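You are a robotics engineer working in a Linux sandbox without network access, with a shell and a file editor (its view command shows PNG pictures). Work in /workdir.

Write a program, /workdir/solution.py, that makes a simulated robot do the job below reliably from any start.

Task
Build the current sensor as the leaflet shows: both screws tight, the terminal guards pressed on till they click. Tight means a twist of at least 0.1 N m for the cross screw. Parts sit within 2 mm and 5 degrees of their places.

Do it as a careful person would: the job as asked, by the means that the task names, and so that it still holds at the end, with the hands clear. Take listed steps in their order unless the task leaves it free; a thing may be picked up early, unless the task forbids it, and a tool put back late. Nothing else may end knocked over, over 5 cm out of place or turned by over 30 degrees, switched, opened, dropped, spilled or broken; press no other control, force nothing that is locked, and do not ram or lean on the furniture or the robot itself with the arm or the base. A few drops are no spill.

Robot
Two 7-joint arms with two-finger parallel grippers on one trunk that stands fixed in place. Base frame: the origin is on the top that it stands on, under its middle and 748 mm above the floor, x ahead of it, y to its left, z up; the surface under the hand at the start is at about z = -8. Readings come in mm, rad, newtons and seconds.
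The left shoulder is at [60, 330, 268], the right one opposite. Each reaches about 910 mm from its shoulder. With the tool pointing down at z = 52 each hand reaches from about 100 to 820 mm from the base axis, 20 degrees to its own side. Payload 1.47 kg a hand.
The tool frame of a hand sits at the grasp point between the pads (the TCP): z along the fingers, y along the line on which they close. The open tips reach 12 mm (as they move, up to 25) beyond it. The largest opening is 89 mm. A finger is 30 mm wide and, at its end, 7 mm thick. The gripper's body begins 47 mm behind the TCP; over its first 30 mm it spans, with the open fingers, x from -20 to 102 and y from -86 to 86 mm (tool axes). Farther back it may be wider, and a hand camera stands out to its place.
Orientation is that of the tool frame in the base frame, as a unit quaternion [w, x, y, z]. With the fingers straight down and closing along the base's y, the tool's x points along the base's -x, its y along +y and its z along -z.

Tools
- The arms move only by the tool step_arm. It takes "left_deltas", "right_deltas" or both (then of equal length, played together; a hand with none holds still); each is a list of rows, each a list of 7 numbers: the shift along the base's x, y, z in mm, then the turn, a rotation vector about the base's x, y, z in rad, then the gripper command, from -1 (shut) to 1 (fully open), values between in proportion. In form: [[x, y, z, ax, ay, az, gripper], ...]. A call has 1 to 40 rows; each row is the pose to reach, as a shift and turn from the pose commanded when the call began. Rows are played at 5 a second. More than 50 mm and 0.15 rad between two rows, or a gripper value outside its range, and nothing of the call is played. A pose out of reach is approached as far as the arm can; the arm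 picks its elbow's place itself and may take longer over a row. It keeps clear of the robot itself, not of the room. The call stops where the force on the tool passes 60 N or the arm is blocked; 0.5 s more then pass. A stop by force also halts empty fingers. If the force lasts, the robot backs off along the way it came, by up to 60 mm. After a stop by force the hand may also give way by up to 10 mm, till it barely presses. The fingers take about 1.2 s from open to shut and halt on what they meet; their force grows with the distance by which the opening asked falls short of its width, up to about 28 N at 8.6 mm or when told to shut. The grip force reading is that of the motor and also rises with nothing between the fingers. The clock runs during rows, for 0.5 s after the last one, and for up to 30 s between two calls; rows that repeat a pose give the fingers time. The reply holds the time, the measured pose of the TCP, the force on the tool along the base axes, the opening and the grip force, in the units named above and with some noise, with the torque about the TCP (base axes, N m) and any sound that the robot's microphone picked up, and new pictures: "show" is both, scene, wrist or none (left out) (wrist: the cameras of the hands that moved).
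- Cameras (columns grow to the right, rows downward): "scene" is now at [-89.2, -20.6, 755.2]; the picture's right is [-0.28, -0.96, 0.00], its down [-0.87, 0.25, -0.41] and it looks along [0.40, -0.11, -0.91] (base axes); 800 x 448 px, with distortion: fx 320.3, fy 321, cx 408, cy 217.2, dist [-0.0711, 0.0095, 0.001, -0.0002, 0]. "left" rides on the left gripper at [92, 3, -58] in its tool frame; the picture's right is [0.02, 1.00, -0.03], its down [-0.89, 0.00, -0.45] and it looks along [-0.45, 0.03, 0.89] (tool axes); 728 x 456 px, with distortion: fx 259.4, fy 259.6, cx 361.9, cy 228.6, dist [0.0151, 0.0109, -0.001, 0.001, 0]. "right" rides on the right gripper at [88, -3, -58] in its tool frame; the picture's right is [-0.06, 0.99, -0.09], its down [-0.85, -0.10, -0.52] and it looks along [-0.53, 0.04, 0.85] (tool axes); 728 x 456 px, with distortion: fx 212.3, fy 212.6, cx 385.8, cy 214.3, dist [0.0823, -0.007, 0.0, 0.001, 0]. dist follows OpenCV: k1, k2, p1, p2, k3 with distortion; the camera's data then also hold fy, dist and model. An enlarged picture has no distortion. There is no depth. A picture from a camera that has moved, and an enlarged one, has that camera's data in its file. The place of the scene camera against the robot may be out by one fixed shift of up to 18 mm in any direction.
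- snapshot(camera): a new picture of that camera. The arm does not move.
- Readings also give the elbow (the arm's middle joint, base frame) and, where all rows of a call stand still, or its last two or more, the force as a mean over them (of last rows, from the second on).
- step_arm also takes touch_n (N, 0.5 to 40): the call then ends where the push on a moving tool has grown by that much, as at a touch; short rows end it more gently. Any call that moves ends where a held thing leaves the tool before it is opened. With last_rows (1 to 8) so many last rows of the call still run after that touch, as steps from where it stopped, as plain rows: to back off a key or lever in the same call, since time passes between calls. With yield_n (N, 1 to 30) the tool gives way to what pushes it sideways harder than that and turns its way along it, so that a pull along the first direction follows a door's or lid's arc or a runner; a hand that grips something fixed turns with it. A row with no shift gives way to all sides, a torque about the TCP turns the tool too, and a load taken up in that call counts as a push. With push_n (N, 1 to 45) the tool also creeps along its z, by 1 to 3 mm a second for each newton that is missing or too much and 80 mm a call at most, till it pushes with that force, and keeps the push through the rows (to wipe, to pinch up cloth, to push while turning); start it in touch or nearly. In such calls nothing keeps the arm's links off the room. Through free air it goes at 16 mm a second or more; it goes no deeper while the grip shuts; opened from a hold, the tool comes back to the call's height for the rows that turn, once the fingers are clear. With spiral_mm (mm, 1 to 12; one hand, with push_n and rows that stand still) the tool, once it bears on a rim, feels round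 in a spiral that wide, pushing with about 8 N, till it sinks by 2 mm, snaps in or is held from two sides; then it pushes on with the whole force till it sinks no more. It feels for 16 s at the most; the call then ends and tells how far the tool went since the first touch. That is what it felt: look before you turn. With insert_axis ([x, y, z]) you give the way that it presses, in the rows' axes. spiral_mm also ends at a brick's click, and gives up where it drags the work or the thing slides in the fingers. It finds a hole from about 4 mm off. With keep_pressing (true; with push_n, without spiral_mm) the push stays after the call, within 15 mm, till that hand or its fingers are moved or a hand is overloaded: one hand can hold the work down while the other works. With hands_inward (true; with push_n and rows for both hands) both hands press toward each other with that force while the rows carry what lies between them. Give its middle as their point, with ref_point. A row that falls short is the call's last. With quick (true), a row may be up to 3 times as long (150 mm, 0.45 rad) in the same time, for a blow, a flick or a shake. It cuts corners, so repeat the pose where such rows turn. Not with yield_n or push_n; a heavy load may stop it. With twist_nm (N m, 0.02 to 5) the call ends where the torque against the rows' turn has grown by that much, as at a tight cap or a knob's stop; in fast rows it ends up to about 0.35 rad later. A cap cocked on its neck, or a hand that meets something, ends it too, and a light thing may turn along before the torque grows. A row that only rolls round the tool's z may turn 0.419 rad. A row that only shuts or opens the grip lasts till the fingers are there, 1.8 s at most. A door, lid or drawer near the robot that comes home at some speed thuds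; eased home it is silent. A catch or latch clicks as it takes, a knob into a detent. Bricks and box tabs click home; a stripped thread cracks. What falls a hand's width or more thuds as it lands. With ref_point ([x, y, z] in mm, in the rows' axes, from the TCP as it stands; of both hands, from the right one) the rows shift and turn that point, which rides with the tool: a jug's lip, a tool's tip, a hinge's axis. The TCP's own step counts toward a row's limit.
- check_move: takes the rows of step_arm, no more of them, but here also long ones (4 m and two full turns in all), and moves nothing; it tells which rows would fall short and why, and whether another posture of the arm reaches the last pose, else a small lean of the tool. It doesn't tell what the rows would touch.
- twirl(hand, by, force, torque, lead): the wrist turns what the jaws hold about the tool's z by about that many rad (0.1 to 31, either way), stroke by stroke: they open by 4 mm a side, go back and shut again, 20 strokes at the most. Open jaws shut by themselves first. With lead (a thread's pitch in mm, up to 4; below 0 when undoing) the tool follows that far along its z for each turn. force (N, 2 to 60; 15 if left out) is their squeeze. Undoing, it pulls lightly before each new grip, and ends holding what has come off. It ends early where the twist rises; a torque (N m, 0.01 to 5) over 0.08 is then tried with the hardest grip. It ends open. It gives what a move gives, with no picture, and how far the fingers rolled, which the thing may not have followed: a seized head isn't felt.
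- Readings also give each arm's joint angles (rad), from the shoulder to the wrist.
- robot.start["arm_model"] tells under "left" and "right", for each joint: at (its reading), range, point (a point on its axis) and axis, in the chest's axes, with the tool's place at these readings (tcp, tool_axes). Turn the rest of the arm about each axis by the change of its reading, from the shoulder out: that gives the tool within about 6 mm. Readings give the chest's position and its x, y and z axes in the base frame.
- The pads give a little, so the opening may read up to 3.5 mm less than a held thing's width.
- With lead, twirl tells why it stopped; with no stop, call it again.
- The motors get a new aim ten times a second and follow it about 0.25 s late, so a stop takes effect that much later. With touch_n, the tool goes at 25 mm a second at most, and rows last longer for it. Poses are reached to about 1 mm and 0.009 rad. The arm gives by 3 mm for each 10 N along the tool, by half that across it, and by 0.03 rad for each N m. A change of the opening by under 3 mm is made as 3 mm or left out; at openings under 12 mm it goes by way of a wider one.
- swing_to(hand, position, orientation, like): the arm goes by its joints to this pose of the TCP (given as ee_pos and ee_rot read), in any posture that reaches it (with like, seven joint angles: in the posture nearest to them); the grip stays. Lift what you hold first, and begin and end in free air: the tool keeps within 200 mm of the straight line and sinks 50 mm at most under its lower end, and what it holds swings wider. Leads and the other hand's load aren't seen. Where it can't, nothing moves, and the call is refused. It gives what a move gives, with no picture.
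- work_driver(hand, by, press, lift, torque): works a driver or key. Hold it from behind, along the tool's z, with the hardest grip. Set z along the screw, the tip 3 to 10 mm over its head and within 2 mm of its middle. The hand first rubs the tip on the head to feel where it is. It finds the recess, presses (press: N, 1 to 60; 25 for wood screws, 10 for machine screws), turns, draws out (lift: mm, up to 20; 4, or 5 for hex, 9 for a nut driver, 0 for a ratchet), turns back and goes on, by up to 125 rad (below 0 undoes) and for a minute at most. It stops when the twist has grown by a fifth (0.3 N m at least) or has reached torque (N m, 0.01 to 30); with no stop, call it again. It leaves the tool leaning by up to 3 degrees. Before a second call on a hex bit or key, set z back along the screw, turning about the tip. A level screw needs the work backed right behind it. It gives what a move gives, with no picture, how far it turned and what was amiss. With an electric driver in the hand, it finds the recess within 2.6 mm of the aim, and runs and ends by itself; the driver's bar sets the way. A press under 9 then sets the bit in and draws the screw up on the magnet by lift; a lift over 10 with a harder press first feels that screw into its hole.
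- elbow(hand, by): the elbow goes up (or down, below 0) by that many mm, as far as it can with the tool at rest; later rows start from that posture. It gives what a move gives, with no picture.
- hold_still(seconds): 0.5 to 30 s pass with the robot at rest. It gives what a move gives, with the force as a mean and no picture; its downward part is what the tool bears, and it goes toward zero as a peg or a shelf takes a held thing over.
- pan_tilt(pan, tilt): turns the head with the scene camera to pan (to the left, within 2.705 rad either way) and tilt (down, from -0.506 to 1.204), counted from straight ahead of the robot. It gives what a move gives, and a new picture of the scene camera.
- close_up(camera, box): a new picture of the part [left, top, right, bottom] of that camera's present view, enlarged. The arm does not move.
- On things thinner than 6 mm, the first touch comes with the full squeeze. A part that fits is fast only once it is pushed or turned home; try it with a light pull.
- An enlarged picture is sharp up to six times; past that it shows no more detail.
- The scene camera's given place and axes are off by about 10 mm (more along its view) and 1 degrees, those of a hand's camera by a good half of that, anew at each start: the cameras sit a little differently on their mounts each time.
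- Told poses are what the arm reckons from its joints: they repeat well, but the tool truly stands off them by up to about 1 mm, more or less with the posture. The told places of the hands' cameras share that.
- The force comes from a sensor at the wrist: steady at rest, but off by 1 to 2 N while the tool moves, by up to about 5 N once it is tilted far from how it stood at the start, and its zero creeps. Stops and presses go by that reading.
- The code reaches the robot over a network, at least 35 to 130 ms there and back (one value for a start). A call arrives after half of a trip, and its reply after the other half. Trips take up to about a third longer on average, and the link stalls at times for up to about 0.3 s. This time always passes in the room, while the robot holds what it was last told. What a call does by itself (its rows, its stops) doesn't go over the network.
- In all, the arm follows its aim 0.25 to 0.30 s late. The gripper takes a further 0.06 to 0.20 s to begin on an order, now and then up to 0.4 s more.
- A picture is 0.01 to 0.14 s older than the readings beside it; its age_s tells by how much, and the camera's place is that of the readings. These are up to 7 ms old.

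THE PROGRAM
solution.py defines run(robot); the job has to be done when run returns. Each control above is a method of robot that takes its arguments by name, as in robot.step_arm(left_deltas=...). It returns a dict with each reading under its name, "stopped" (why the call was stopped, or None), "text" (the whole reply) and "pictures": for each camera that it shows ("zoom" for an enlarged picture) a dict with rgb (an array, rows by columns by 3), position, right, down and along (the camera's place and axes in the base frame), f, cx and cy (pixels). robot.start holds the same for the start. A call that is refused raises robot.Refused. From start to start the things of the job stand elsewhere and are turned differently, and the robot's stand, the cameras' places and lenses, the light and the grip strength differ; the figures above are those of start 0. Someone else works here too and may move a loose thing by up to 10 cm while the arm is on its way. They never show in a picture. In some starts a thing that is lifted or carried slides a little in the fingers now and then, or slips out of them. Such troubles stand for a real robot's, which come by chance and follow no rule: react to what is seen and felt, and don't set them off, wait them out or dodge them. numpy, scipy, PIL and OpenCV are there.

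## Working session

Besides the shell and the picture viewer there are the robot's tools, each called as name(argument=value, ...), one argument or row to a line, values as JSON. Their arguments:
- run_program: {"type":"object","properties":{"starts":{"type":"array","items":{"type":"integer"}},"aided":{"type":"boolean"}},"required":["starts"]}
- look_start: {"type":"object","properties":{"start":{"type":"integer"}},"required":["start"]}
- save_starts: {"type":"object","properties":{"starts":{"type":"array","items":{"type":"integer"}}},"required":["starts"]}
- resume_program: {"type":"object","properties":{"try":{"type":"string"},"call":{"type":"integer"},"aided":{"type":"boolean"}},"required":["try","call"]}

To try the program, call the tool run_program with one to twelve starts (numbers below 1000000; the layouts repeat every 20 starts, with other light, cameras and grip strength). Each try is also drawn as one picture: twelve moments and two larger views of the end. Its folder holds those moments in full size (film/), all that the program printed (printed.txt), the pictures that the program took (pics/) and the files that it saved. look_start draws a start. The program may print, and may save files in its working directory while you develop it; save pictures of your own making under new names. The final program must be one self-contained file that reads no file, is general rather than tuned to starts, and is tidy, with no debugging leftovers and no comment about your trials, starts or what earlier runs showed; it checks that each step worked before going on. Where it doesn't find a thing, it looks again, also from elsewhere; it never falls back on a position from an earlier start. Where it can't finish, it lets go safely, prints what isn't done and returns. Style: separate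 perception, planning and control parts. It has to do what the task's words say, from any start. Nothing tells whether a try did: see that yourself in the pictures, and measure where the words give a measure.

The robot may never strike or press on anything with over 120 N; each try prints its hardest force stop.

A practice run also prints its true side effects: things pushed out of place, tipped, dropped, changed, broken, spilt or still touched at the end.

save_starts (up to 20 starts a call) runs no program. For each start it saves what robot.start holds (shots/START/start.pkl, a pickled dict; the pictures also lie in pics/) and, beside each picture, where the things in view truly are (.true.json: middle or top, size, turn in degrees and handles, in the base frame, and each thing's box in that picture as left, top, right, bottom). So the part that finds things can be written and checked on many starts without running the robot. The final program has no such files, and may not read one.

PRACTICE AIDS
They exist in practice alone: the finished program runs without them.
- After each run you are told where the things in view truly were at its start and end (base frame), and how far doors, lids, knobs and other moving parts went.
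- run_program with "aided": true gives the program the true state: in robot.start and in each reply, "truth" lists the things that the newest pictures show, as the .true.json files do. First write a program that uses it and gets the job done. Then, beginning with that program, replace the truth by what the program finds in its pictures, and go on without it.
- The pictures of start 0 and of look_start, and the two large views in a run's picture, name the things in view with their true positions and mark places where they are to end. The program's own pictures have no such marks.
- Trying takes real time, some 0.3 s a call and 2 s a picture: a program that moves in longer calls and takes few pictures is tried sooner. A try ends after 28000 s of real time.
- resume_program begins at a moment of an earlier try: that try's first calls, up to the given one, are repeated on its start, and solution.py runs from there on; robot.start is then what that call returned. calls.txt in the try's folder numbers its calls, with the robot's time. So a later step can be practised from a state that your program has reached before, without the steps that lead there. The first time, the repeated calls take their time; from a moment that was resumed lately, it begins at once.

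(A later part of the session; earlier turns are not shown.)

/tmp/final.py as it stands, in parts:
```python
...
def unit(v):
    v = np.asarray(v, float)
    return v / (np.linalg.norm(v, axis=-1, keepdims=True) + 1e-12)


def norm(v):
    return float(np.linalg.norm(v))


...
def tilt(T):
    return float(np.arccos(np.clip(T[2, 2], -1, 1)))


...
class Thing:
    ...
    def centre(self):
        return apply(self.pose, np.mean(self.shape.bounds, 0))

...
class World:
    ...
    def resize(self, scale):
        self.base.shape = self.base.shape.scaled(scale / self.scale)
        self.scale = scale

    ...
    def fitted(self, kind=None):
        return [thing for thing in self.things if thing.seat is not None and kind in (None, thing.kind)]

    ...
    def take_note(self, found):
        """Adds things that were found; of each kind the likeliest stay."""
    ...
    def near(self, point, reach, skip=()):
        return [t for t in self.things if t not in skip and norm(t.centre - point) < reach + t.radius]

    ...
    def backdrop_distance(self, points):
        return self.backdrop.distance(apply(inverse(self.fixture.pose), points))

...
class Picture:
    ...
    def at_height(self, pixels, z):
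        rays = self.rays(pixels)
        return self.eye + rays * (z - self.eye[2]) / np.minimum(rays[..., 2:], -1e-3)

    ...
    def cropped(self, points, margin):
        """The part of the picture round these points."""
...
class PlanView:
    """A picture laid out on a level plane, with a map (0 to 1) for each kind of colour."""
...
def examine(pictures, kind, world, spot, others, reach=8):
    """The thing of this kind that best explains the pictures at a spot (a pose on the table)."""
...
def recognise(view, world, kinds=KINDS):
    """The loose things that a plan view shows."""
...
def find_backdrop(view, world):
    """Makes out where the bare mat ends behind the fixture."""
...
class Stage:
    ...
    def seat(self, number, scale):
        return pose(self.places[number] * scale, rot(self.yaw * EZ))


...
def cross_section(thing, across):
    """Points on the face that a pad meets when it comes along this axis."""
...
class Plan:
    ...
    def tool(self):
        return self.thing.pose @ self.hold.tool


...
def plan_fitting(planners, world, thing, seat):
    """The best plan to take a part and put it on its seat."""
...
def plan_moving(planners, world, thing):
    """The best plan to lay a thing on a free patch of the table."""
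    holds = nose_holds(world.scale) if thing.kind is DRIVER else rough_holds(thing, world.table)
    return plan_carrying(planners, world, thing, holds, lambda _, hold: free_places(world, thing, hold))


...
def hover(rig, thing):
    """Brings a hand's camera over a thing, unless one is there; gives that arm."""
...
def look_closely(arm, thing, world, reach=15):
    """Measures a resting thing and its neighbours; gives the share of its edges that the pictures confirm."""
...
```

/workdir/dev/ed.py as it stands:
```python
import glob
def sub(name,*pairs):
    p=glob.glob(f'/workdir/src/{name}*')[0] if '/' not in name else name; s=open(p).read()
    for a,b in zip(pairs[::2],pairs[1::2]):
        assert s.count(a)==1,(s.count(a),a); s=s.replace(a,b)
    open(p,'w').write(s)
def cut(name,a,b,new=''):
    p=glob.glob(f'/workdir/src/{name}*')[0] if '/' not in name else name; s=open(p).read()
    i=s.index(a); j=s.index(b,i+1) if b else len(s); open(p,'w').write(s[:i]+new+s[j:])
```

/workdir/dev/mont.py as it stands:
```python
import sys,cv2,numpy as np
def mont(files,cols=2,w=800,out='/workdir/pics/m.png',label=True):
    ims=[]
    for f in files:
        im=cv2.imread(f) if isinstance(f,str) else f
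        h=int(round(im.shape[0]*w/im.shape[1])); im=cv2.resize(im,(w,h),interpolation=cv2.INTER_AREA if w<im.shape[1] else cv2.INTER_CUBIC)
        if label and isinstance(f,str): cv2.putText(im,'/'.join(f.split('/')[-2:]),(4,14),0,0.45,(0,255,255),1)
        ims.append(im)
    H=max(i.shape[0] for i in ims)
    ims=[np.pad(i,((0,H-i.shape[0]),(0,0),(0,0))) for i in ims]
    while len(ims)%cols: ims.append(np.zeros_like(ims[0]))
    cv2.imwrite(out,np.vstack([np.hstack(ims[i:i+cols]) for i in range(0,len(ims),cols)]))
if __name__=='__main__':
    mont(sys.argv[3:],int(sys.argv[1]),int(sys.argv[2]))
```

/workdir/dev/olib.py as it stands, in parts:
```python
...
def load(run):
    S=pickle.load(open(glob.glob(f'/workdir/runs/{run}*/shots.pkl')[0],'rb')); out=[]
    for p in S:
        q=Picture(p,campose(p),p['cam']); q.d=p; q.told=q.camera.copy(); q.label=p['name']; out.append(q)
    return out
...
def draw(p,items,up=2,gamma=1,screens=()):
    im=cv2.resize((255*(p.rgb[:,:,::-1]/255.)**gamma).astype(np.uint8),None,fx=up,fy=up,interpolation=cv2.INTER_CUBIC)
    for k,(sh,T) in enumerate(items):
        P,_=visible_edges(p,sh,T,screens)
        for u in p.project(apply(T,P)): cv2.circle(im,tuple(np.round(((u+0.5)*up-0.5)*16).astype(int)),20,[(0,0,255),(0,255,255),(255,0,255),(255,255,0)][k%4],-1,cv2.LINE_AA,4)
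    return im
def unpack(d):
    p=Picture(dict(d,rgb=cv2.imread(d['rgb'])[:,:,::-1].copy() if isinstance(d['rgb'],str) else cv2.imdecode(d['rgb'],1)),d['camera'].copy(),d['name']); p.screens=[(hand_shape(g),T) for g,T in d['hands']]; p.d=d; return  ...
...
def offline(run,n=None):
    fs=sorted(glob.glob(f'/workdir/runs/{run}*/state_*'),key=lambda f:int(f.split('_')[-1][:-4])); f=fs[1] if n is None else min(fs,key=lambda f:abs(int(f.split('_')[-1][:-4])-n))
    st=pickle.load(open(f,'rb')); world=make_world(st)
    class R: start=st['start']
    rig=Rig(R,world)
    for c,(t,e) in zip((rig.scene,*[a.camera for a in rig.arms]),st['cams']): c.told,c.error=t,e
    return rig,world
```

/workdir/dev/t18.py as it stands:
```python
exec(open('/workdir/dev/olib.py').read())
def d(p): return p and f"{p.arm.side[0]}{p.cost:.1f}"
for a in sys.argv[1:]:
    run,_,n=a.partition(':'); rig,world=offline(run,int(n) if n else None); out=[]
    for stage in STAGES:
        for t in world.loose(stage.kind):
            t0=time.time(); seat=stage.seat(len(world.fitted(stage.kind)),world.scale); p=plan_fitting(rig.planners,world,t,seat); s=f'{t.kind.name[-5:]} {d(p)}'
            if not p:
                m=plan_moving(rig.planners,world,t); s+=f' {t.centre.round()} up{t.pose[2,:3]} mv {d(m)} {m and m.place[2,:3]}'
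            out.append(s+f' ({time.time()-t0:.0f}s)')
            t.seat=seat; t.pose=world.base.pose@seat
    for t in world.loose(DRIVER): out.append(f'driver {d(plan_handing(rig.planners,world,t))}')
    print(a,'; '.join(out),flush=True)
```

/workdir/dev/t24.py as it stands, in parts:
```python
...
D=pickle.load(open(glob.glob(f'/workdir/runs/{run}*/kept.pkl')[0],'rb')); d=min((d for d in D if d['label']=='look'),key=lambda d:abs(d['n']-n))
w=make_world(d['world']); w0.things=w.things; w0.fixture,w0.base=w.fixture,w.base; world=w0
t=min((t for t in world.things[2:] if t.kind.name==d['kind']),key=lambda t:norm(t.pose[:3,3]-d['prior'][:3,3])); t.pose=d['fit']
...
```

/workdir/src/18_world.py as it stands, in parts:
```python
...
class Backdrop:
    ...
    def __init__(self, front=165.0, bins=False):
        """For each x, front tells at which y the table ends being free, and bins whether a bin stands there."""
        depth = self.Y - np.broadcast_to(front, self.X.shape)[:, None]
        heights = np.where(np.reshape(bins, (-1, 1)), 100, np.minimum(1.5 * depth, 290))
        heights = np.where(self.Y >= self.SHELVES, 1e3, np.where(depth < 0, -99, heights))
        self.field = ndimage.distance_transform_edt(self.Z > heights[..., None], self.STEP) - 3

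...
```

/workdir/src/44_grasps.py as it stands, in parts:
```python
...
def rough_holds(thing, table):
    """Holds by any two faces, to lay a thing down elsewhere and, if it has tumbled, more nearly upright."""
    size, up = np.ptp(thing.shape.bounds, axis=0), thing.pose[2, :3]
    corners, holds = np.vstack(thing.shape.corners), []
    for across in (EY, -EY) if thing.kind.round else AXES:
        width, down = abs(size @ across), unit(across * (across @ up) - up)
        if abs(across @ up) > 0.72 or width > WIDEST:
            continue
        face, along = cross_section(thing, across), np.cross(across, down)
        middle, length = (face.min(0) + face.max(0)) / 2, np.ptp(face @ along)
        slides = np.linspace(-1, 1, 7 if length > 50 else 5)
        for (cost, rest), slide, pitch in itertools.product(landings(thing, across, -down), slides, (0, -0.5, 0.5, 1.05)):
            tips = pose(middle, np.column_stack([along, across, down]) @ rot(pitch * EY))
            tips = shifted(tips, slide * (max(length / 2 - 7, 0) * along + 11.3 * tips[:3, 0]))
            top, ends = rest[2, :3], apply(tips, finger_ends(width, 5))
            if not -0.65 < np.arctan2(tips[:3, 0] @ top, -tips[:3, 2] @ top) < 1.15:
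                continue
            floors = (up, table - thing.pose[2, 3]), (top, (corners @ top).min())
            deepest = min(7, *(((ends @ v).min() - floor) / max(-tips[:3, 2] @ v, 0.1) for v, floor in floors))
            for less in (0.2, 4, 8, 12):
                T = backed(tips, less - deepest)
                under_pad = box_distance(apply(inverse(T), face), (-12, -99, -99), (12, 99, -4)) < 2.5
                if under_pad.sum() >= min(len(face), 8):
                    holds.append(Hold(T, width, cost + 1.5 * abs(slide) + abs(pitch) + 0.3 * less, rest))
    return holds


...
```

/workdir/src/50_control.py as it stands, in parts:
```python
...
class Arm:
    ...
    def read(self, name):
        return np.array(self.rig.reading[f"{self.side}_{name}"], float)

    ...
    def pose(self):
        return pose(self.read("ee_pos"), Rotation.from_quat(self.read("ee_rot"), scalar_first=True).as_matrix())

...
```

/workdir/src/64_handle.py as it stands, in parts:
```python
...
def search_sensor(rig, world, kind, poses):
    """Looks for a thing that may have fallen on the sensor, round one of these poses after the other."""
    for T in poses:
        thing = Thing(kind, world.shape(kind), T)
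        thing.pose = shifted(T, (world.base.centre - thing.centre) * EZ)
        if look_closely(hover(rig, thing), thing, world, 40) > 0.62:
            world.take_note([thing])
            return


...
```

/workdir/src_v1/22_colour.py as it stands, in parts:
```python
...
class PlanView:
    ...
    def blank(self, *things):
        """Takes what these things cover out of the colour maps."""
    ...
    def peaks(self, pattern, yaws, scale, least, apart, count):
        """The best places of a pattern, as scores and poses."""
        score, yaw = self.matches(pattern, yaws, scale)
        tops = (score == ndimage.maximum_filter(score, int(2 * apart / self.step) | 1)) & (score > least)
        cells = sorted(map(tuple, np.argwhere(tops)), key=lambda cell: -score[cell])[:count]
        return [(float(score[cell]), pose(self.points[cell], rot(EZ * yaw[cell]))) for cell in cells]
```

View /workdir/pics/m.png

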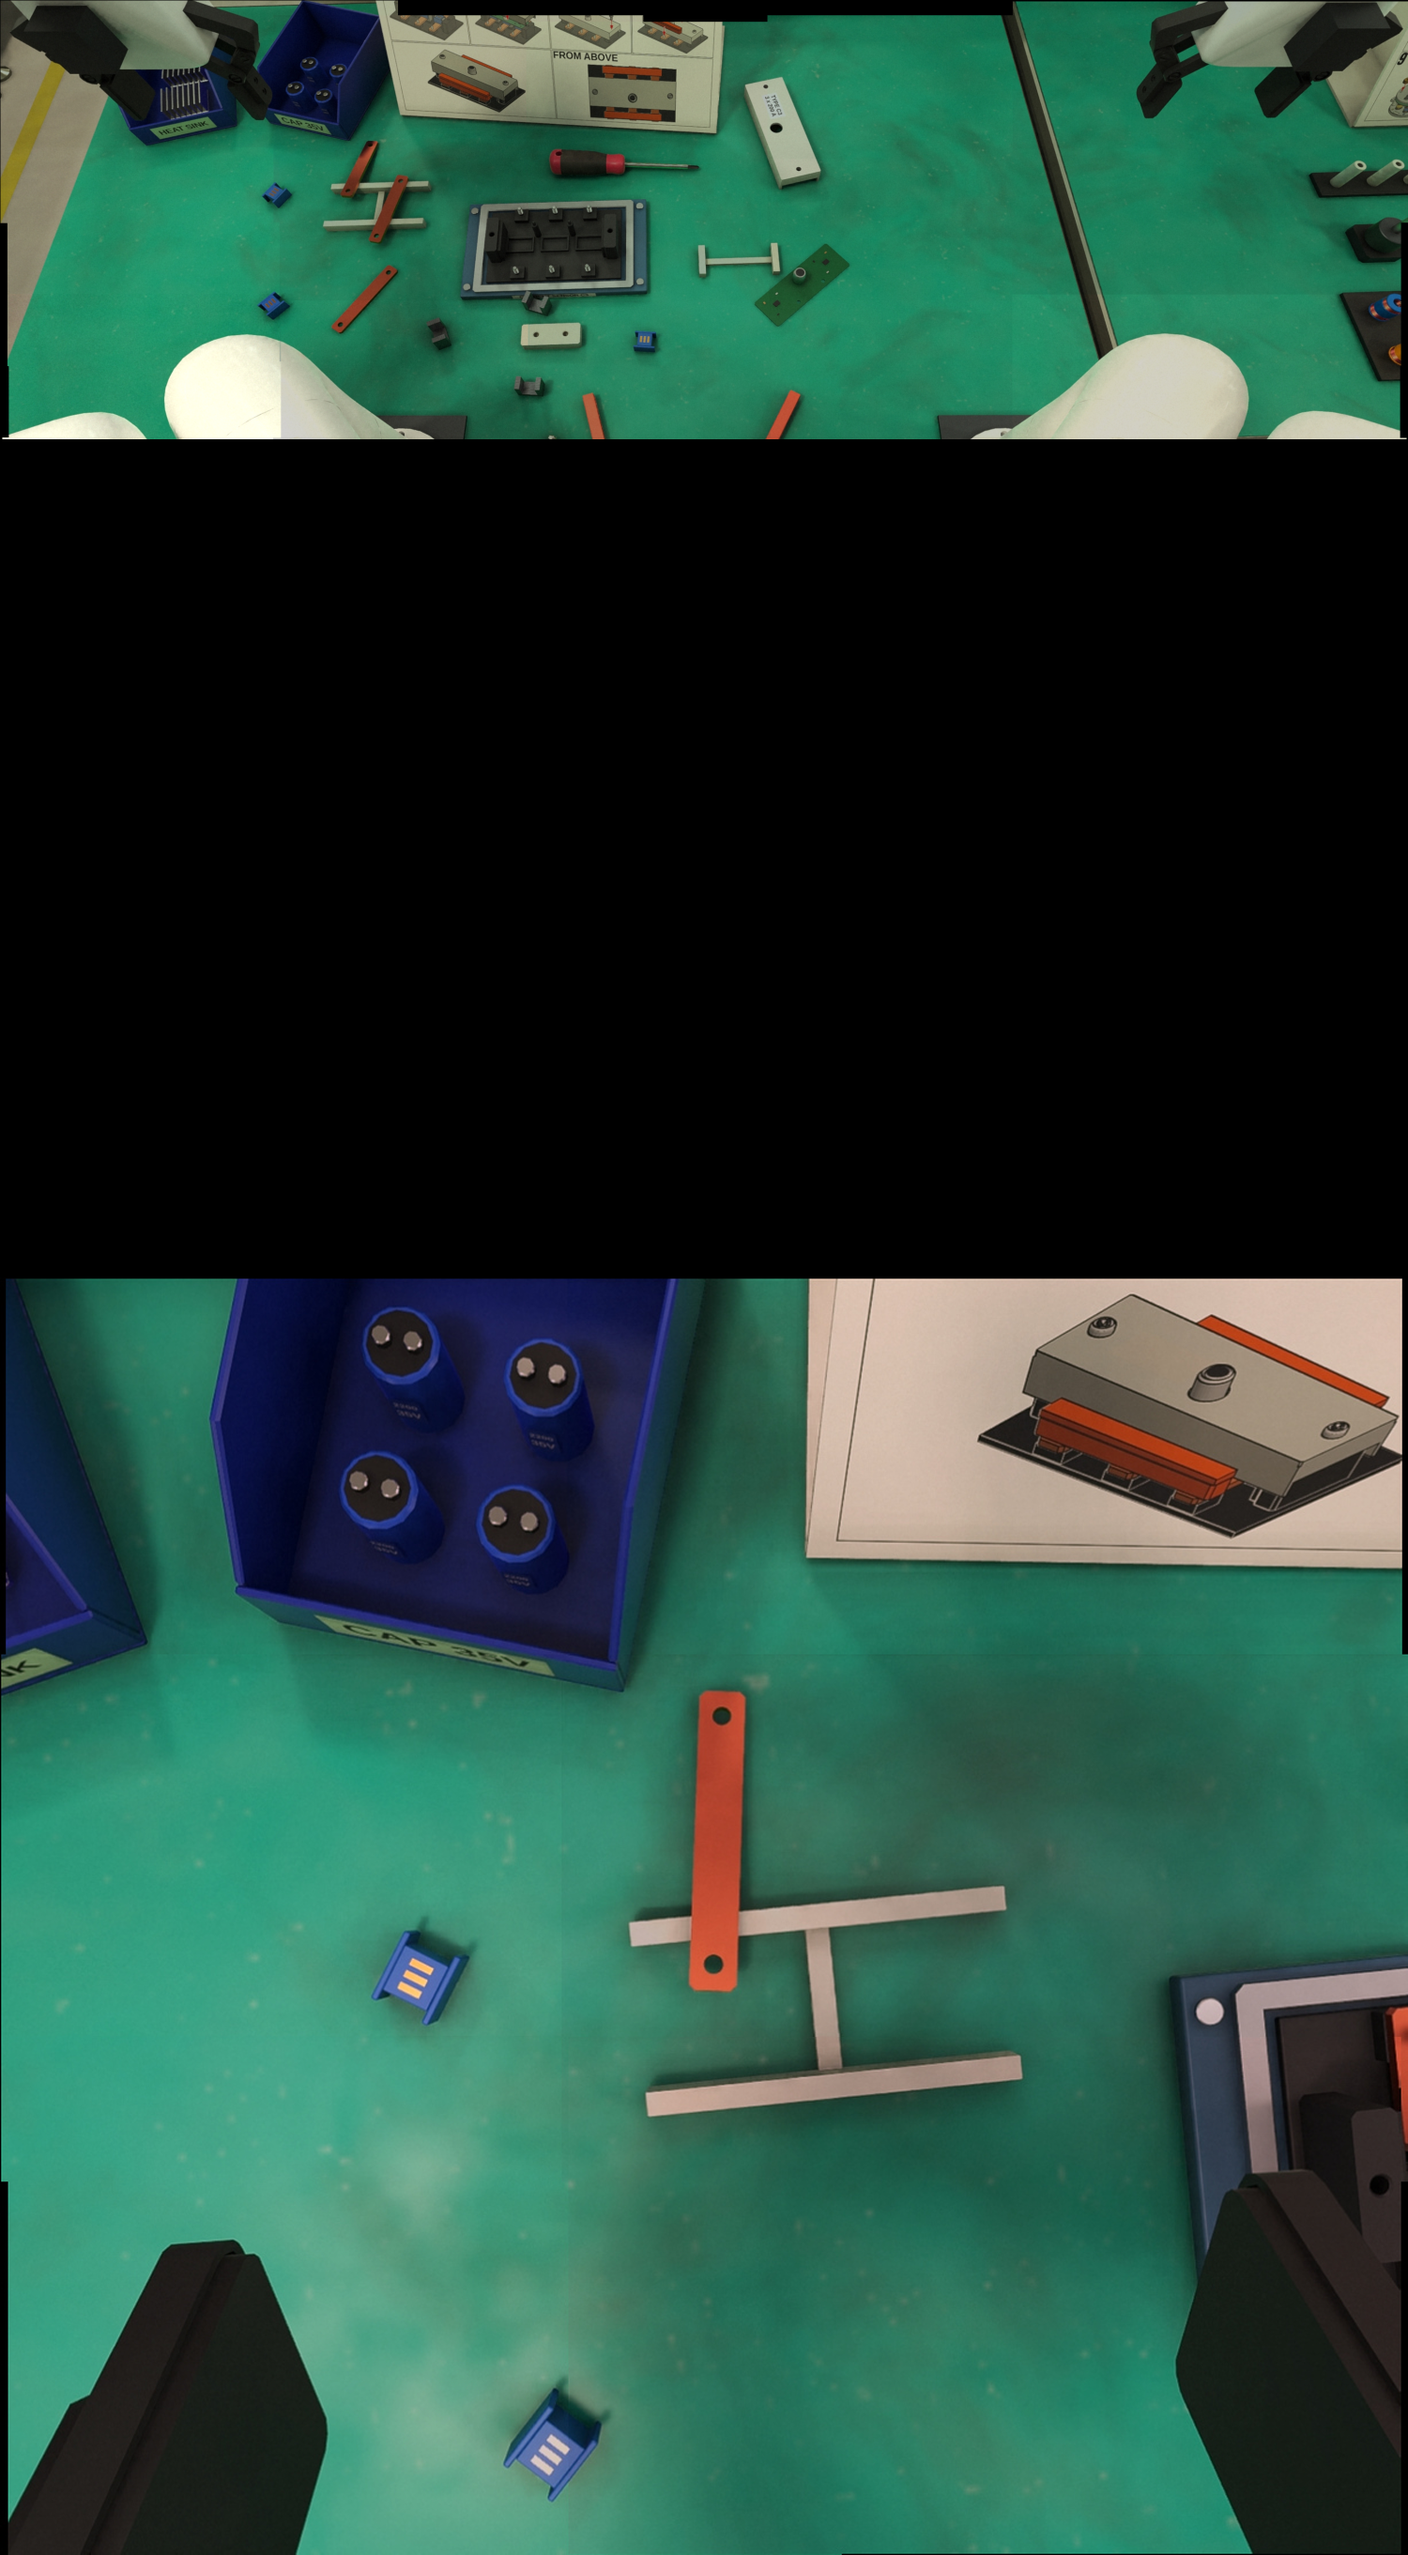

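```bash
cd /workdir; sed -i '/^S=\[e for/,$d' dev/t24.py; cp dev/t24.py /tmp/t.py; cat >> /tmp/t.py <<'E'
p=unpack([e for e in D if e['label']=='search'][4]); k=p.size[0]/1420
px=lambda u,v:np.array([u,v-1289])*k
b=p.at_height(px(287,1641),world.table); print(p.eye,b)
def above(b,u,v):
    zs=np.arange(0,150); q=np.array([p.at_height(px(u,v),z) for z in zs]); i=np.linalg.norm(q[:,:2]-b[:2],axis=1).argmin(); return q[i]-(0,0,world.table)
print(above(b,240,1603)); b2=p.at_height(px(630,1706),world.table); print(b2,above(b2,620,1682))
n=unit(b2-b); zs=np.arange(0,150); q=np.array([p.at_height(px(214,1430),z) for z in zs]); i=np.abs((q-b)@n).argmin(); print(q[i]-b)
print('leaflet',p.at_height(px(813,1570),world.table),p.at_height(px(1410,1582),world.table))
l=p.at_height(px(813,1570),world.table); n=unit(p.at_height(px(1410,1582),world.table)-l)
q=np.array([p.at_height(px(843,1292),z) for z in zs]); i=np.abs((q-l)@n).argmin(); print(q[i]-l)
up=t.pose[2,:3]; across=EY; down=unit(across*(across@up)-up); face=cross_section(t,across); along=np.cross(across,down); print(face[:3],down,along,np.linalg.det(np.column_stack([along,across,down])))
for y in range(400,520,10): print(y,[round(float(world.backdrop_distance(np.array([x,y,30.])))) for x in range(480,600,10)])
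E
python3 /tmp/t.py 030_start126 320 | tail -22
```

```text
       [0., 0., 0., 1.]]))] 98
[451.12 450.57 354.79] [553.36 587.02  -3.8 ]
[554.67 585.83  37.8 ]
[525.12 474.15  -3.8 ] [525.13 474.36  35.8 ]
[38.55 -9.89 67.8 ]
leaflet [567.17 409.94  -3.8 ] [551.8  207.46  -3.8 ]
[47.79 -3.65 76.8 ]
[[-47.56   0.     1.  ]
 [-47.56   0.     3.  ]
 [-45.56   0.     1.  ]] [-0.16  0.   -0.99] [-0.99  0.    0.16] 0.9999999999979994
400 [78, 70, 62, 55, 48, 41, 34, 26, 17, 8, 0, -3]
410 [74, 65, 57, 49, 42, 36, 30, 23, 17, 9, 2, -1]
420 [71, 62, 53, 45, 37, 30, 23, 17, 14, 10, 8, 6]
430 [68, 60, 51, 42, 34, 26, 18, 10, 6, 4, 5, 5]
440 [62, 55, 47, 40, 32, 24, 16, 7, 0, -3, -3, -3]
450 [55, 48, 41, 34, 28, 21, 13, 7, 1, -2, -3, -3]
460 [48, 41, 34, 27, 21, 14, 8, 4, 3, -1, -3, -3]
470 [41, 34, 27, 20, 14, 7, 1, -3, -3, -3, -3, -3]
480 [36, 27, 20, 13, 7, 1, -3, -3, -3, -3, -3, -3]
490 [33, 24, 14, 6, 0, -3, -3, -3, -3, -3, -3, -3]
500 [33, 23, 13, 3, -3, -3, -3, -3, -3, -3, -3, -3]
510 [33, 23, 14, 5, 1, -1, -3, -3, -3, -3, -3, -3]
```

```bash
cd /workdir/dev; cat > /tmp/e.py <<'E'
from ed import *
sub('18_world','''np.reshape(bins, (-1, 1)), 100, np.minimum''','''np.reshape(bins, (-1, 1)), np.minimum(42 + depth, 76), np.minimum''')
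sub('44_grasps','''        face, along = cross_section(thing, across), np.cross(across, down)
''','''        down = next((v for v in AXES if v @ down > 0.94 and not thing.kind.round), down)
        face, along = cross_section(thing, across), np.cross(across, down)
''')
sub('64_handle','''        if look_closely(hover(rig, thing), thing, world, 40) > 0.62:
''','''        seen = look_closely(hover(rig, thing), thing, world, 40) > 0.62
        if seen and all(norm(thing.centre - t.centre) > 4 for t in world.fitted(kind)):
''')
E
PYTHONPATH=. python3 /tmp/e.py; cd ..; ls shots/3 shots/3/pics; python3 - <<'E'
import cv2,numpy as np,glob
ims=[cv2.imread(glob.glob(f'/workdir/shots/{i}/pics/*scene.png')[0])[:220,100:700] for i in range(20)]
for i,m in enumerate(ims): cv2.putText(m,str(i),(5,20),0,0.7,(0,255,255),2)
cv2.imwrite('/workdir/pics/m.png',cv2.resize(np.vstack([np.hstack(ims[i:i+4]) for i in range(0,20,4)]),None,fx=0.75,fy=0.75,interpolation=cv2.INTER_AREA))
E
```

```text
shots/3:
pics
start.pkl

shots/3/pics:
000_left.json
000_left.png
000_left.true.json
000_right.json
000_right.png
000_right.true.json
000_scene.json
000_scene.png
000_scene.true.json
```

View /workdir/pics/m.png

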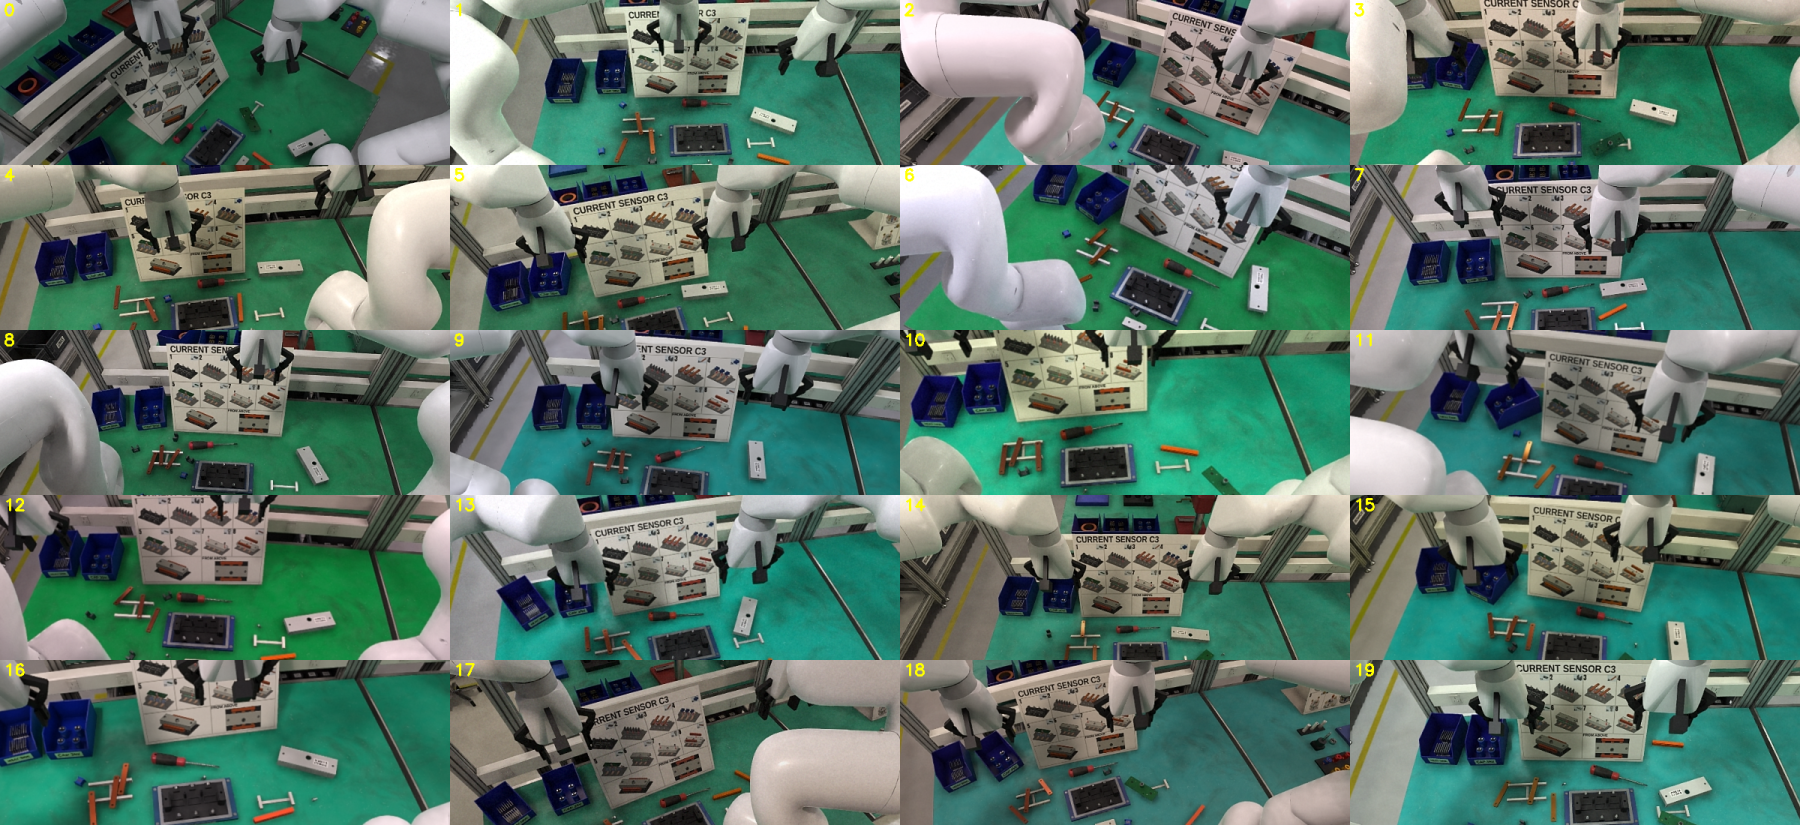

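```bash
cd /workdir/dev; cat > /tmp/e.py <<'E'
from ed import *
sub('18_world','''        depth = self.Y - np.broadcast_to(front, self.X.shape)[:, None]
        heights = np.where(np.reshape(bins, (-1, 1)), np.minimum(42 + depth, 76), np.minimum(1.5 * depth, 290))
''','''        depth = self.Y - np.broadcast_to(front, self.X.shape)[:, None]
        walls = np.minimum(42 + ndimage.maximum_filter1d(depth, 7, axis=0), 76)
        heights = np.where(np.reshape(bins, (-1, 1)), walls, np.minimum(1.5 * depth, 290))
''')
E
PYTHONPATH=. python3 /tmp/e.py; cd ..; cat >> dev/olib.py <<'E'
def rebackdrop(run,world):
    D=pickle.load(open(glob.glob(f'/workdir/runs/{run}*/kept.pkl')[0],'rb'))
    world.backdrop=find_backdrop(PlanView(unpack(next(d for d in D if d['label']=='survey')),(-80,-660),(700,660),world.table+7,2.0),world)
E
sed -i 's/world=w0$/world=w0; rebackdrop(run,world)/; /^for across/,$d' dev/t24.py; cat >> dev/t24.py <<'E'
stage=next(s for s in STAGES if s.kind is t.kind)
for p in plan_fitting(rig.planners,world,t,stage.seat(len(world.fitted(t.kind)),world.scale)),plan_moving(rig.planners,world,t): print(p and (p.arm.side,p.cost,p.hold.tool[:3,3],p.hold.tool[:3,2]))
E
python3 dev/t24.py 030_start126 320 | tail -20 | cut -c1-200;  ls runs/028_start103 runs/028_start102; python3 dev/t18.py 028_start102 028_start103
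```

```text
[-27.21   0.    23.98] low 0.9 room 33.1 standoff 130
[27.21  0.   23.98] low 9.4 room 1.1 standoff 130
[-27.21   0.    25.38] low 2.3 room 33.3 standoff 130
[27.21  0.   25.38] low 10.8 room 2.2 standoff 130
[-34.27   0.    23.98] low -0.2 room 40.0 standoff 0
[34.27  0.   23.98] low 10.5 room 1.0 standoff 130
[-34.27   0.    25.38] low 1.2 room 40.2 standoff 0
[34.27  0.   25.38] low 11.9 room 2.1 standoff 130
[-42.33   0.    23.98] low -1.4 room 47.9 standoff 0
[42.33  0.   23.98] low 11.8 room 0.9 standoff 130
[-42.33   0.    25.38] low -0.1 room 48.1 standoff 0
[42.33  0.   25.38] low 13.2 room 2.3 standoff 130
[-50.39   0.    23.98] low -2.7 room 55.8 standoff 0
[50.39  0.   23.98] low 13.1 room 2.2 standoff 130
[-50.39   0.    25.38] low -1.3 room 56.0 standoff 0
[50.39  0.   25.38] low 14.4 room 3.5 standoff 130
10 5
[(np.float64(42.0), 0), (np.float64(40.3), 0), (np.float64(24.5), np.int64(130)), (np.float64(23.2), 0), (np.float64(7.1), np.int64(130)), (np.float64(6.1), 0), (np.float64(2.2), np.int64(130)), (np.f
('left', np.float64(4.720360179339631), array([34.27,  0.  , 23.98]), array([ 0.,  0., -1.]))
('left', np.float64(7.179663357094336), array([-0.56,  0.  , 25.18]), array([ 0.,  0., -1.]))
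runs/028_start102:
calls.txt
film
film.png
kept
kept.pkl
log.txt
printed.txt
solution.py
state_1016.pkl
state_1088.pkl
state_122.pkl
state_139.pkl
state_156.pkl
state_222.pkl
state_332.pkl
state_408.pkl
state_508.pkl
state_52.pkl
state_523.pkl
state_587.pkl
state_641.pkl
state_716.pkl
state_794.pkl
state_868.pkl
state_87.pkl
state_942.pkl

runs/028_start103:
calls.txt
film
film.png
kept
kept.pkl
log.txt
printed.txt
solution.py
state_110.pkl
state_147.pkl
state_192.pkl
state_229.pkl
state_274.pkl
state_311.pkl
state_348.pkl
state_385.pkl
state_421.pkl
state_52.pkl
state_553.pkl
state_599.pkl
state_605.pkl
state_688.pkl
state_747.pkl
state_805.pkl
state_864.pkl
state_925.pkl
028_start102 core l7.6 (1s); bar l2.4 (1s); bar l10.2 (1s); bar None [357. 306.  -4.] up[-0.02 -0.31  0.95] mv None None (0s); block r2.1 (2s); block l3.3 (1s); block l5.4 (1s); board l2.4 (1s); hood l1.9 (1s); screw l3.2 (1s); screw None [223. 262.  -3.] up[-0.97  0.    0.25] mv r4.1 [-0.97  0.    0.25] (3s); guard l3.4 (1s); guard r2.0 (2s); driver r3.0
028_start103 core l4.2 (1s); core l6.4 (3s); bar l3.0 (1s); bar l3.4 (1s); bar l5.3 (1s); block l2.1 (1s); block l2.3 (1s); block l3.8 (1s); hood l3.3 (1s); screw None [ 315. -162.   -4.] up[-0.97  0.    0.24] mv None None (0s); screw None [ 340. -101.   -4.] up[-0.97  0.    0.25] mv None None (0s); guard l2.5 (1s); guard l3.8 (1s); driver r3.1
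```

```bash
cd /workdir; cat > /tmp/t.py <<'E'
exec(open('/workdir/dev/olib.py').read())
ims=[]
for run,c in (('028_start102',(357,306)),('028_start103',(328,-130))):
    rig,world=offline(run); D=pickle.load(open(f'/workdir/runs/{run}/kept.pkl','rb')); p=unpack(next(d for d in D if d['label']=='survey'))
    q=p.cropped(np.array([[*c,0.]]),85); N=world.near(np.array([*c,0.]),60)
    print([(t.kind and t.kind.name,t.centre.round(),round(t.trust,2)) for t in N])
    ims+=[draw(q,[],2),draw(q,[t.screen for t in N],2)]
mont(ims,4,420)
E
python3 /tmp/t.py;  python3 dev/t19.py 028_start103 315 -162;  python3 dev/t19.py 028_start103 340 -101; python3 dev/t19.py 028_start102 357 306
```

```text
[(None, array([326., 141.,  -0.]), 1.0), ('bar rack', array([407., 370.,  -2.]), 0.72), ('bar', array([405., 384.,  -4.]), 0.83), ('bar', array([357., 306.,  -4.]), 0.71)]
[('board rack', array([ 327., -115.,   -3.]), 0.5), ('screw', array([ 315., -162.,   -4.]), 0.62), ('screw', array([ 340., -101.,   -4.]), 0.6)]
screw [ 314.51 -162.07   -4.04] low -0.056581912276762125 near ['board rack']
1 0 rough 22 0
 room -2.3 standoff 130
screw [ 339.6  -100.5    -3.99] low -0.0464417214185211 near ['board rack']
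1 0 rough 22 0
 room -1.8 standoff 130
bar [356.52 306.24  -4.19] low -1.704813742319235 near [None, 'bar rack', 'bar']
16 0 rough 0 0
 room -3.3 standoff 0
 room 16.3 standoff 130
 room -2.9 standoff 0
 room 17.4 standoff 130
```

View /workdir/pics/m.png

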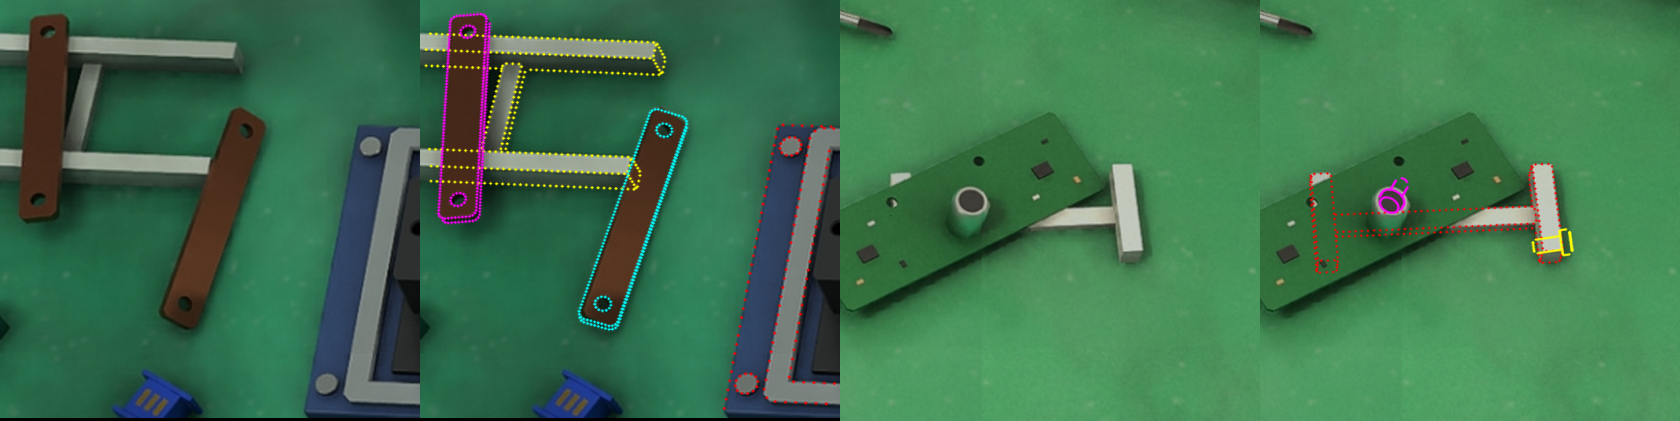

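```bash
cd /workdir; cat > /tmp/t.py <<'E'
exec(open('/workdir/dev/olib.py').read())
run='028_start103'
rig,world=offline(run,0); D=pickle.load(open(f'/workdir/runs/{run}/kept.pkl','rb')); p=unpack(next(d for d in D if d['label']=='survey'))
view=PlanView(p,(-80,-660),(700,660),world.table+7,2.0); world.backdrop=find_backdrop(view,world); world.take_note(recognise(view,world))
print([(t.kind and t.kind.name,t.centre.round().tolist(),round(float(t.trust),2)) for t in world.things if t.kind in (SCREW,BOARD)])
E
python3 /tmp/t.py; grep -n "^look bar" runs/028_start102/log.txt | cut -c1-120 | head; python3 - <<'E'
import pickle
D=pickle.load(open('/workdir/runs/028_start102/kept.pkl','rb'))
print([(d['n'],list(d.keys())[-4:]) for d in D if d['label']=='look' and d['kind']=='bar'][::3])
E
```

```text
[('screw', [423.0, -50.0, -4.0], 0.69), ('screw', [314.0, -162.0, -4.0], 0.61)]
887:look bar 0.84 [354.45 305.78  -2.39] [ 3.46  2.91 -6.  ] 50
899:look bar 0.95 [442.47 449.19  -7.92] [-1.91 -2.03  0.02] 0
964:look bar 0.97 [396.61 377.15   3.84] [0.59 0.65 0.18] 1
1071:look bar 0.95 [ 339.79 -299.51   -7.25] [ -0.16  -0.99 -15.42] 0
1175:look bar 0.95 [ 339.8  -298.72   -7.36] [ 0.42  0.03 -3.6 ] 0
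1278:look bar 0.96 [ 340.36 -298.95   -7.28] [ 0.66  0.33 -2.67] 0
1381:look bar 0.96 [ 340.69 -299.31   -7.34] [ 0.58 -0.23 -1.46] 0
1484:look bar 0.96 [ 339.23 -298.72   -7.13] [ 0.61  0.   -1.41] 0
1585:look bar 0.96 [ 340.04 -299.33   -7.31] [ 0.81  0.05 -1.91] 0
[(594, ['n', 'truth', 'fit', 'kind']), (723, ['n', 'truth', 'fit', 'kind']), (946, ['n', 'truth', 'fit', 'kind'])]
```

```bash
cd /workdir; cat src/22_colour.py; cat >> /tmp/t.py <<'E'
print(world.fitted())
view=PlanView(p,(-80,-660),(700,660),world.table+7,2.0); view.blank(world.fixture, world.base)
for sc,spot in view.peaks(BOARD.pattern,np.arange(0,np.pi,np.pi/36),world.scale,0.2,10,6):
    t=examine([p],BOARD,world,spot,[world.fixture,world.base]); print(round(sc,2),spot[:3,3],round(t.trust,2),t.centre,tilt(t.pose))
cv2.imwrite('/workdir/pics/m.png',(255*view.maps['laminate']).astype(np.uint8))
E
python3 /tmp/t.py
```

```text
# ----------------------------------------------------------------------------------------------
# Perception: finding things by their colour and outline
# ----------------------------------------------------------------------------------------------

def ramp(values, low, high):
    return np.clip((values - low) / (high - low), 0, 1)


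class PlanView:
    """A picture laid out on a level plane, with a map (0 to 1) for each kind of colour."""

    def __init__(self, picture, low, high, z, step):
        self.picture, self.z, self.step = picture, z, step
        xs, ys = (np.arange(a, b, step) for a, b in zip(low, high))
        self.points = np.stack([*np.meshgrid(xs, ys), np.full((len(ys), len(xs)), z)], -1)
        pixels = picture.project(self.points)
        self.rgb = lookup(cv2.blur(picture.rgb, (3, 3)), pixels).astype(np.float32)
        self.shown = picture.contains(pixels) & self.rgb.any(2)
        r, g, b = np.moveaxis(self.rgb, 2, 0)
        greenness = (g - r) / (g + r + 20)
        self.mat = self.mat_colour(self.shown & (greenness > 0.1) & (g > 0.85 * b))
        mat_r, mat_g, _ = np.moveaxis(self.mat, 2, 0)
        green = ramp(greenness * (mat_g + mat_r + 20) / np.maximum(mat_g - mat_r, 5), 0.35, 0.75)
        blue = ramp((b - g) / (b + g + 20), 0.06, 0.2) * ramp((b - r) / (b + r + 20), 0.1, 0.25)
        warm = ramp((r - b) / (r + b + 20), 0.14, 0.28) * ramp((r - g) / (r + g + 20), 0.0, 0.04)
        grey = (1 - green) * (1 - blue) * (1 - warm)
        ratios = np.log((self.rgb + 12) / (self.mat + 12))
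        tint = np.hypot(ratios[..., 0] - ratios[..., 1], ratios[..., 2] - ratios[..., 1])
        value = self.rgb.max(2) / mat_g
        maps = dict(blue=blue, warm=warm, grey=grey, light=grey * ramp(value, 0.65, 0.95),
                    dark=ramp(value, 0.8, 0.55) * (1 - blue) * (1 - warm),
                    other=ramp(np.hypot(tint, 0.6 * ratios[..., 1]), 0.1, 0.28))
        maps["laminate"] = maps["other"] * ramp(greenness, 0.05, 0.12) * (1 - blue) * ramp(value, 1.2, 1.0)
        self.maps = {name: (values * self.shown).astype(np.float32) for name, values in maps.items()}

    def mat_colour(self, greenish):
        """The colour that the bare mat has at each place, with its shadows and its sheen."""
        typical = np.median(self.rgb[greenish], 0) if greenish.any() else np.array([60, 150, 110], np.float32)
        ratios = np.log((self.rgb + 12) / (typical + 12))
        bare = greenish & (np.abs(ratios[..., 2] - ratios[..., 1]) < 0.14) & (ratios[..., 1] > -0.9)
        size = np.maximum(np.array(bare.shape[::-1]) * self.step // 8, 2).astype(int).tolist()
        sums = cv2.resize(np.dstack([self.rgb, np.ones_like(bare)]) * bare[..., None], size, interpolation=cv2.INTER_AREA)
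        sums = cv2.GaussianBlur(sums, (0, 0), 3.5) + 0.01 * np.append(typical, 1)
        return cv2.resize((sums[..., :3] / sums[..., 3:]).astype(np.float32), bare.shape[::-1])

    def blank(self, *things):
        """Takes what these things cover out of the colour maps."""
        for thing in things:
            for corners in thing.shape.corners:
                rays = apply(thing.pose, corners) - self.picture.eye
                shadow = self.picture.eye + rays * (self.z - self.picture.eye[2]) / np.minimum(rays[:, 2:], -1)
                cells = cv2.convexHull(np.round((shadow - self.points[0, 0])[:, :2] / self.step).astype(np.int32))
                for values in self.maps.values():
                    cv2.fillConvexPoly(values, cells, 0)

    def matches(self, pattern, yaws, scale=1.0):
        """For each place the best score of the pattern, and its yaw."""
        n = int(max(np.hypot(*outer) for _, _, outer, _ in pattern) * scale / self.step) + 1
        xs, ys = np.meshgrid(*[np.arange(-n, n + 1) * self.step / scale] * 2)
        best, best_yaw = np.full(self.shown.shape, -9.0), np.zeros(self.shown.shape)
        for yaw in yaws:
            u, v = np.abs(xs * np.cos(yaw) + ys * np.sin(yaw)), np.abs(ys * np.cos(yaw) - xs * np.sin(yaw))
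            kernels = {}
            for colour, weight, *sizes in pattern:
                outer, inner = (ramp(np.minimum(a - u, b - v) / self.step, -0.5, 0.5) * (a > 0) for a, b in sizes)
                frame = np.maximum(outer - inner, 0)
                kernels[colour] = kernels.get(colour, 0) + weight * frame / frame.sum()
            score = sum(cv2.filter2D(self.maps[c], -1, k, borderType=cv2.BORDER_CONSTANT) for c, k in kernels.items())
            best_yaw[score > best] = yaw
            best = np.maximum(best, score)
        return best, best_yaw

    def peaks(self, pattern, yaws, scale, least, apart, count):
        """The best places of a pattern, as scores and poses."""
        score, yaw = self.matches(pattern, yaws, scale)
        tops = (score == ndimage.maximum_filter(score, int(2 * apart / self.step) | 1)) & (score > least)
        cells = sorted(map(tuple, np.argwhere(tops)), key=lambda cell: -score[cell])[:count]
        return [(float(score[cell]), pose(self.points[cell], rot(EZ * yaw[cell]))) for cell in cells]
[('screw', [423.0, -50.0, -4.0], 0.69), ('screw', [314.0, -162.0, -4.0], 0.61)]
[]
0.36 [586.   502.    -1.22] 0.34 [591.04 499.85   0.58] 0.0
0.35 [640.   384.    -1.22] 0.3 [619.43 379.3    6.31] 0.08594696792540982
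0.34 [322.   -92.    -1.22] 0.78 [329.59 -91.22   8.2 ] 0.09722679922269895
0.32 [584.   462.    -1.22] 0.45 [585.06 466.11   7.41] 0.2387874263558353
0.3 [584.   600.    -1.22] 0.4 [590.3  600.92   4.13] 0.17469324958891766
0.3 [586.   480.    -1.22] 0.41 [583.9  485.54   7.08] 0.10380546260492729
```

```bash
cd /workdir; ls runs | head -40 | tr '\n' ' '; grep -l "survey.pkl" dev/*.py; cat dev/t12.py | head -30
```

```text
004_start14 005_start14 006_start14 007_start16 007_start2 008_start100 008_start106 008_start109 008_start110 008_start112 008_start113 008_start117 008_start118 009_start109 010_start109 011_start109 012_start109 013_start109 014_start109 015_start109 016_start109 017_start109 018_start109 019_start109 020_start109 021_start109 022_start109 023_start109 024_start109 025_start109 026_start109 027_start109 027_start114 028_start100 028_start101 028_start102 028_start103 028_start104 028_start105 028_start106 dev/t10.py
dev/t11.py
dev/t12.py
dev/t13.py
dev/t14.py
dev/t9.py
exec(open('/workdir/dev/olib.py').read()); exec(open('/workdir/dev/dimfit.py').read())
import io,contextlib
def m_fingers(g):
    def fingers(d):
        s=Shape(1.0); z=tipz(g)
        for k in PM:
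            for (y0,y1,hx,zt,c) in ((d.y0,d.y1,d.px,d.pz,d.pc),(d.y2,d.y1,d.hx,d.hz,d.c),(d.y3,d.y2,d.bx,d.bz,d.bc)):
                arc=[(hx-c+c*np.cos(a),zt-c+c*np.sin(a)) for a in np.linspace(0,np.pi/2,4)]
                o=[(hx,-30)]+arc+[(-x,q) for x,q in arc[::-1]]+[(-hx,-30)]
                A=[[(x,k*(g/2+y),z+q) for x,q in o] for y in (y0,y1)]
                s.solid(A[0]+A[1])
                if hx!=d.bx:
                    for a,b in zip(A[0],A[0][1:]): s.line(a,b)
                    s.line(A[0][3],A[1][3])
        return s
    return fingers
sets=[]
for run in sorted(glob.glob('runs/008*')):
    S=[unpack(d) for d in pickle.load(open(f'{run}/survey.pkl','rb')) if d['label']=='finger']
    for side in ('left','right'):
        P=[p for p in S if p.name==side]
        for p in P: p.told=p.camera.copy(); p.d['tools']={side:p.d['tool']}; p.screens=[]
        sets.append((run[-3:],side,P))
for sl in (slice(0,2),slice(2,4)):
  d=dict(y0=0,y1=2,y2=7.2,y3=13.5,px=15,pz=-1,pc=3.5,hx=16,hz=0,c=4,bx=8,bz=-8,bc=6)
  for it in range(3):
    TT=[];DD=[];sup=[]
    for run,side,P in sets:
        pics=P[sl]; g=pics[0].d['gap']; tool=pics[0].d['tool']
        f=fit_pose(pics,m_fingers(g)(NS(**d)),tool,(1,1,1,0,0,0.005),2.0); T=inverse(tool)@f.pose; TT.append(T); sup.append(f.support)
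```

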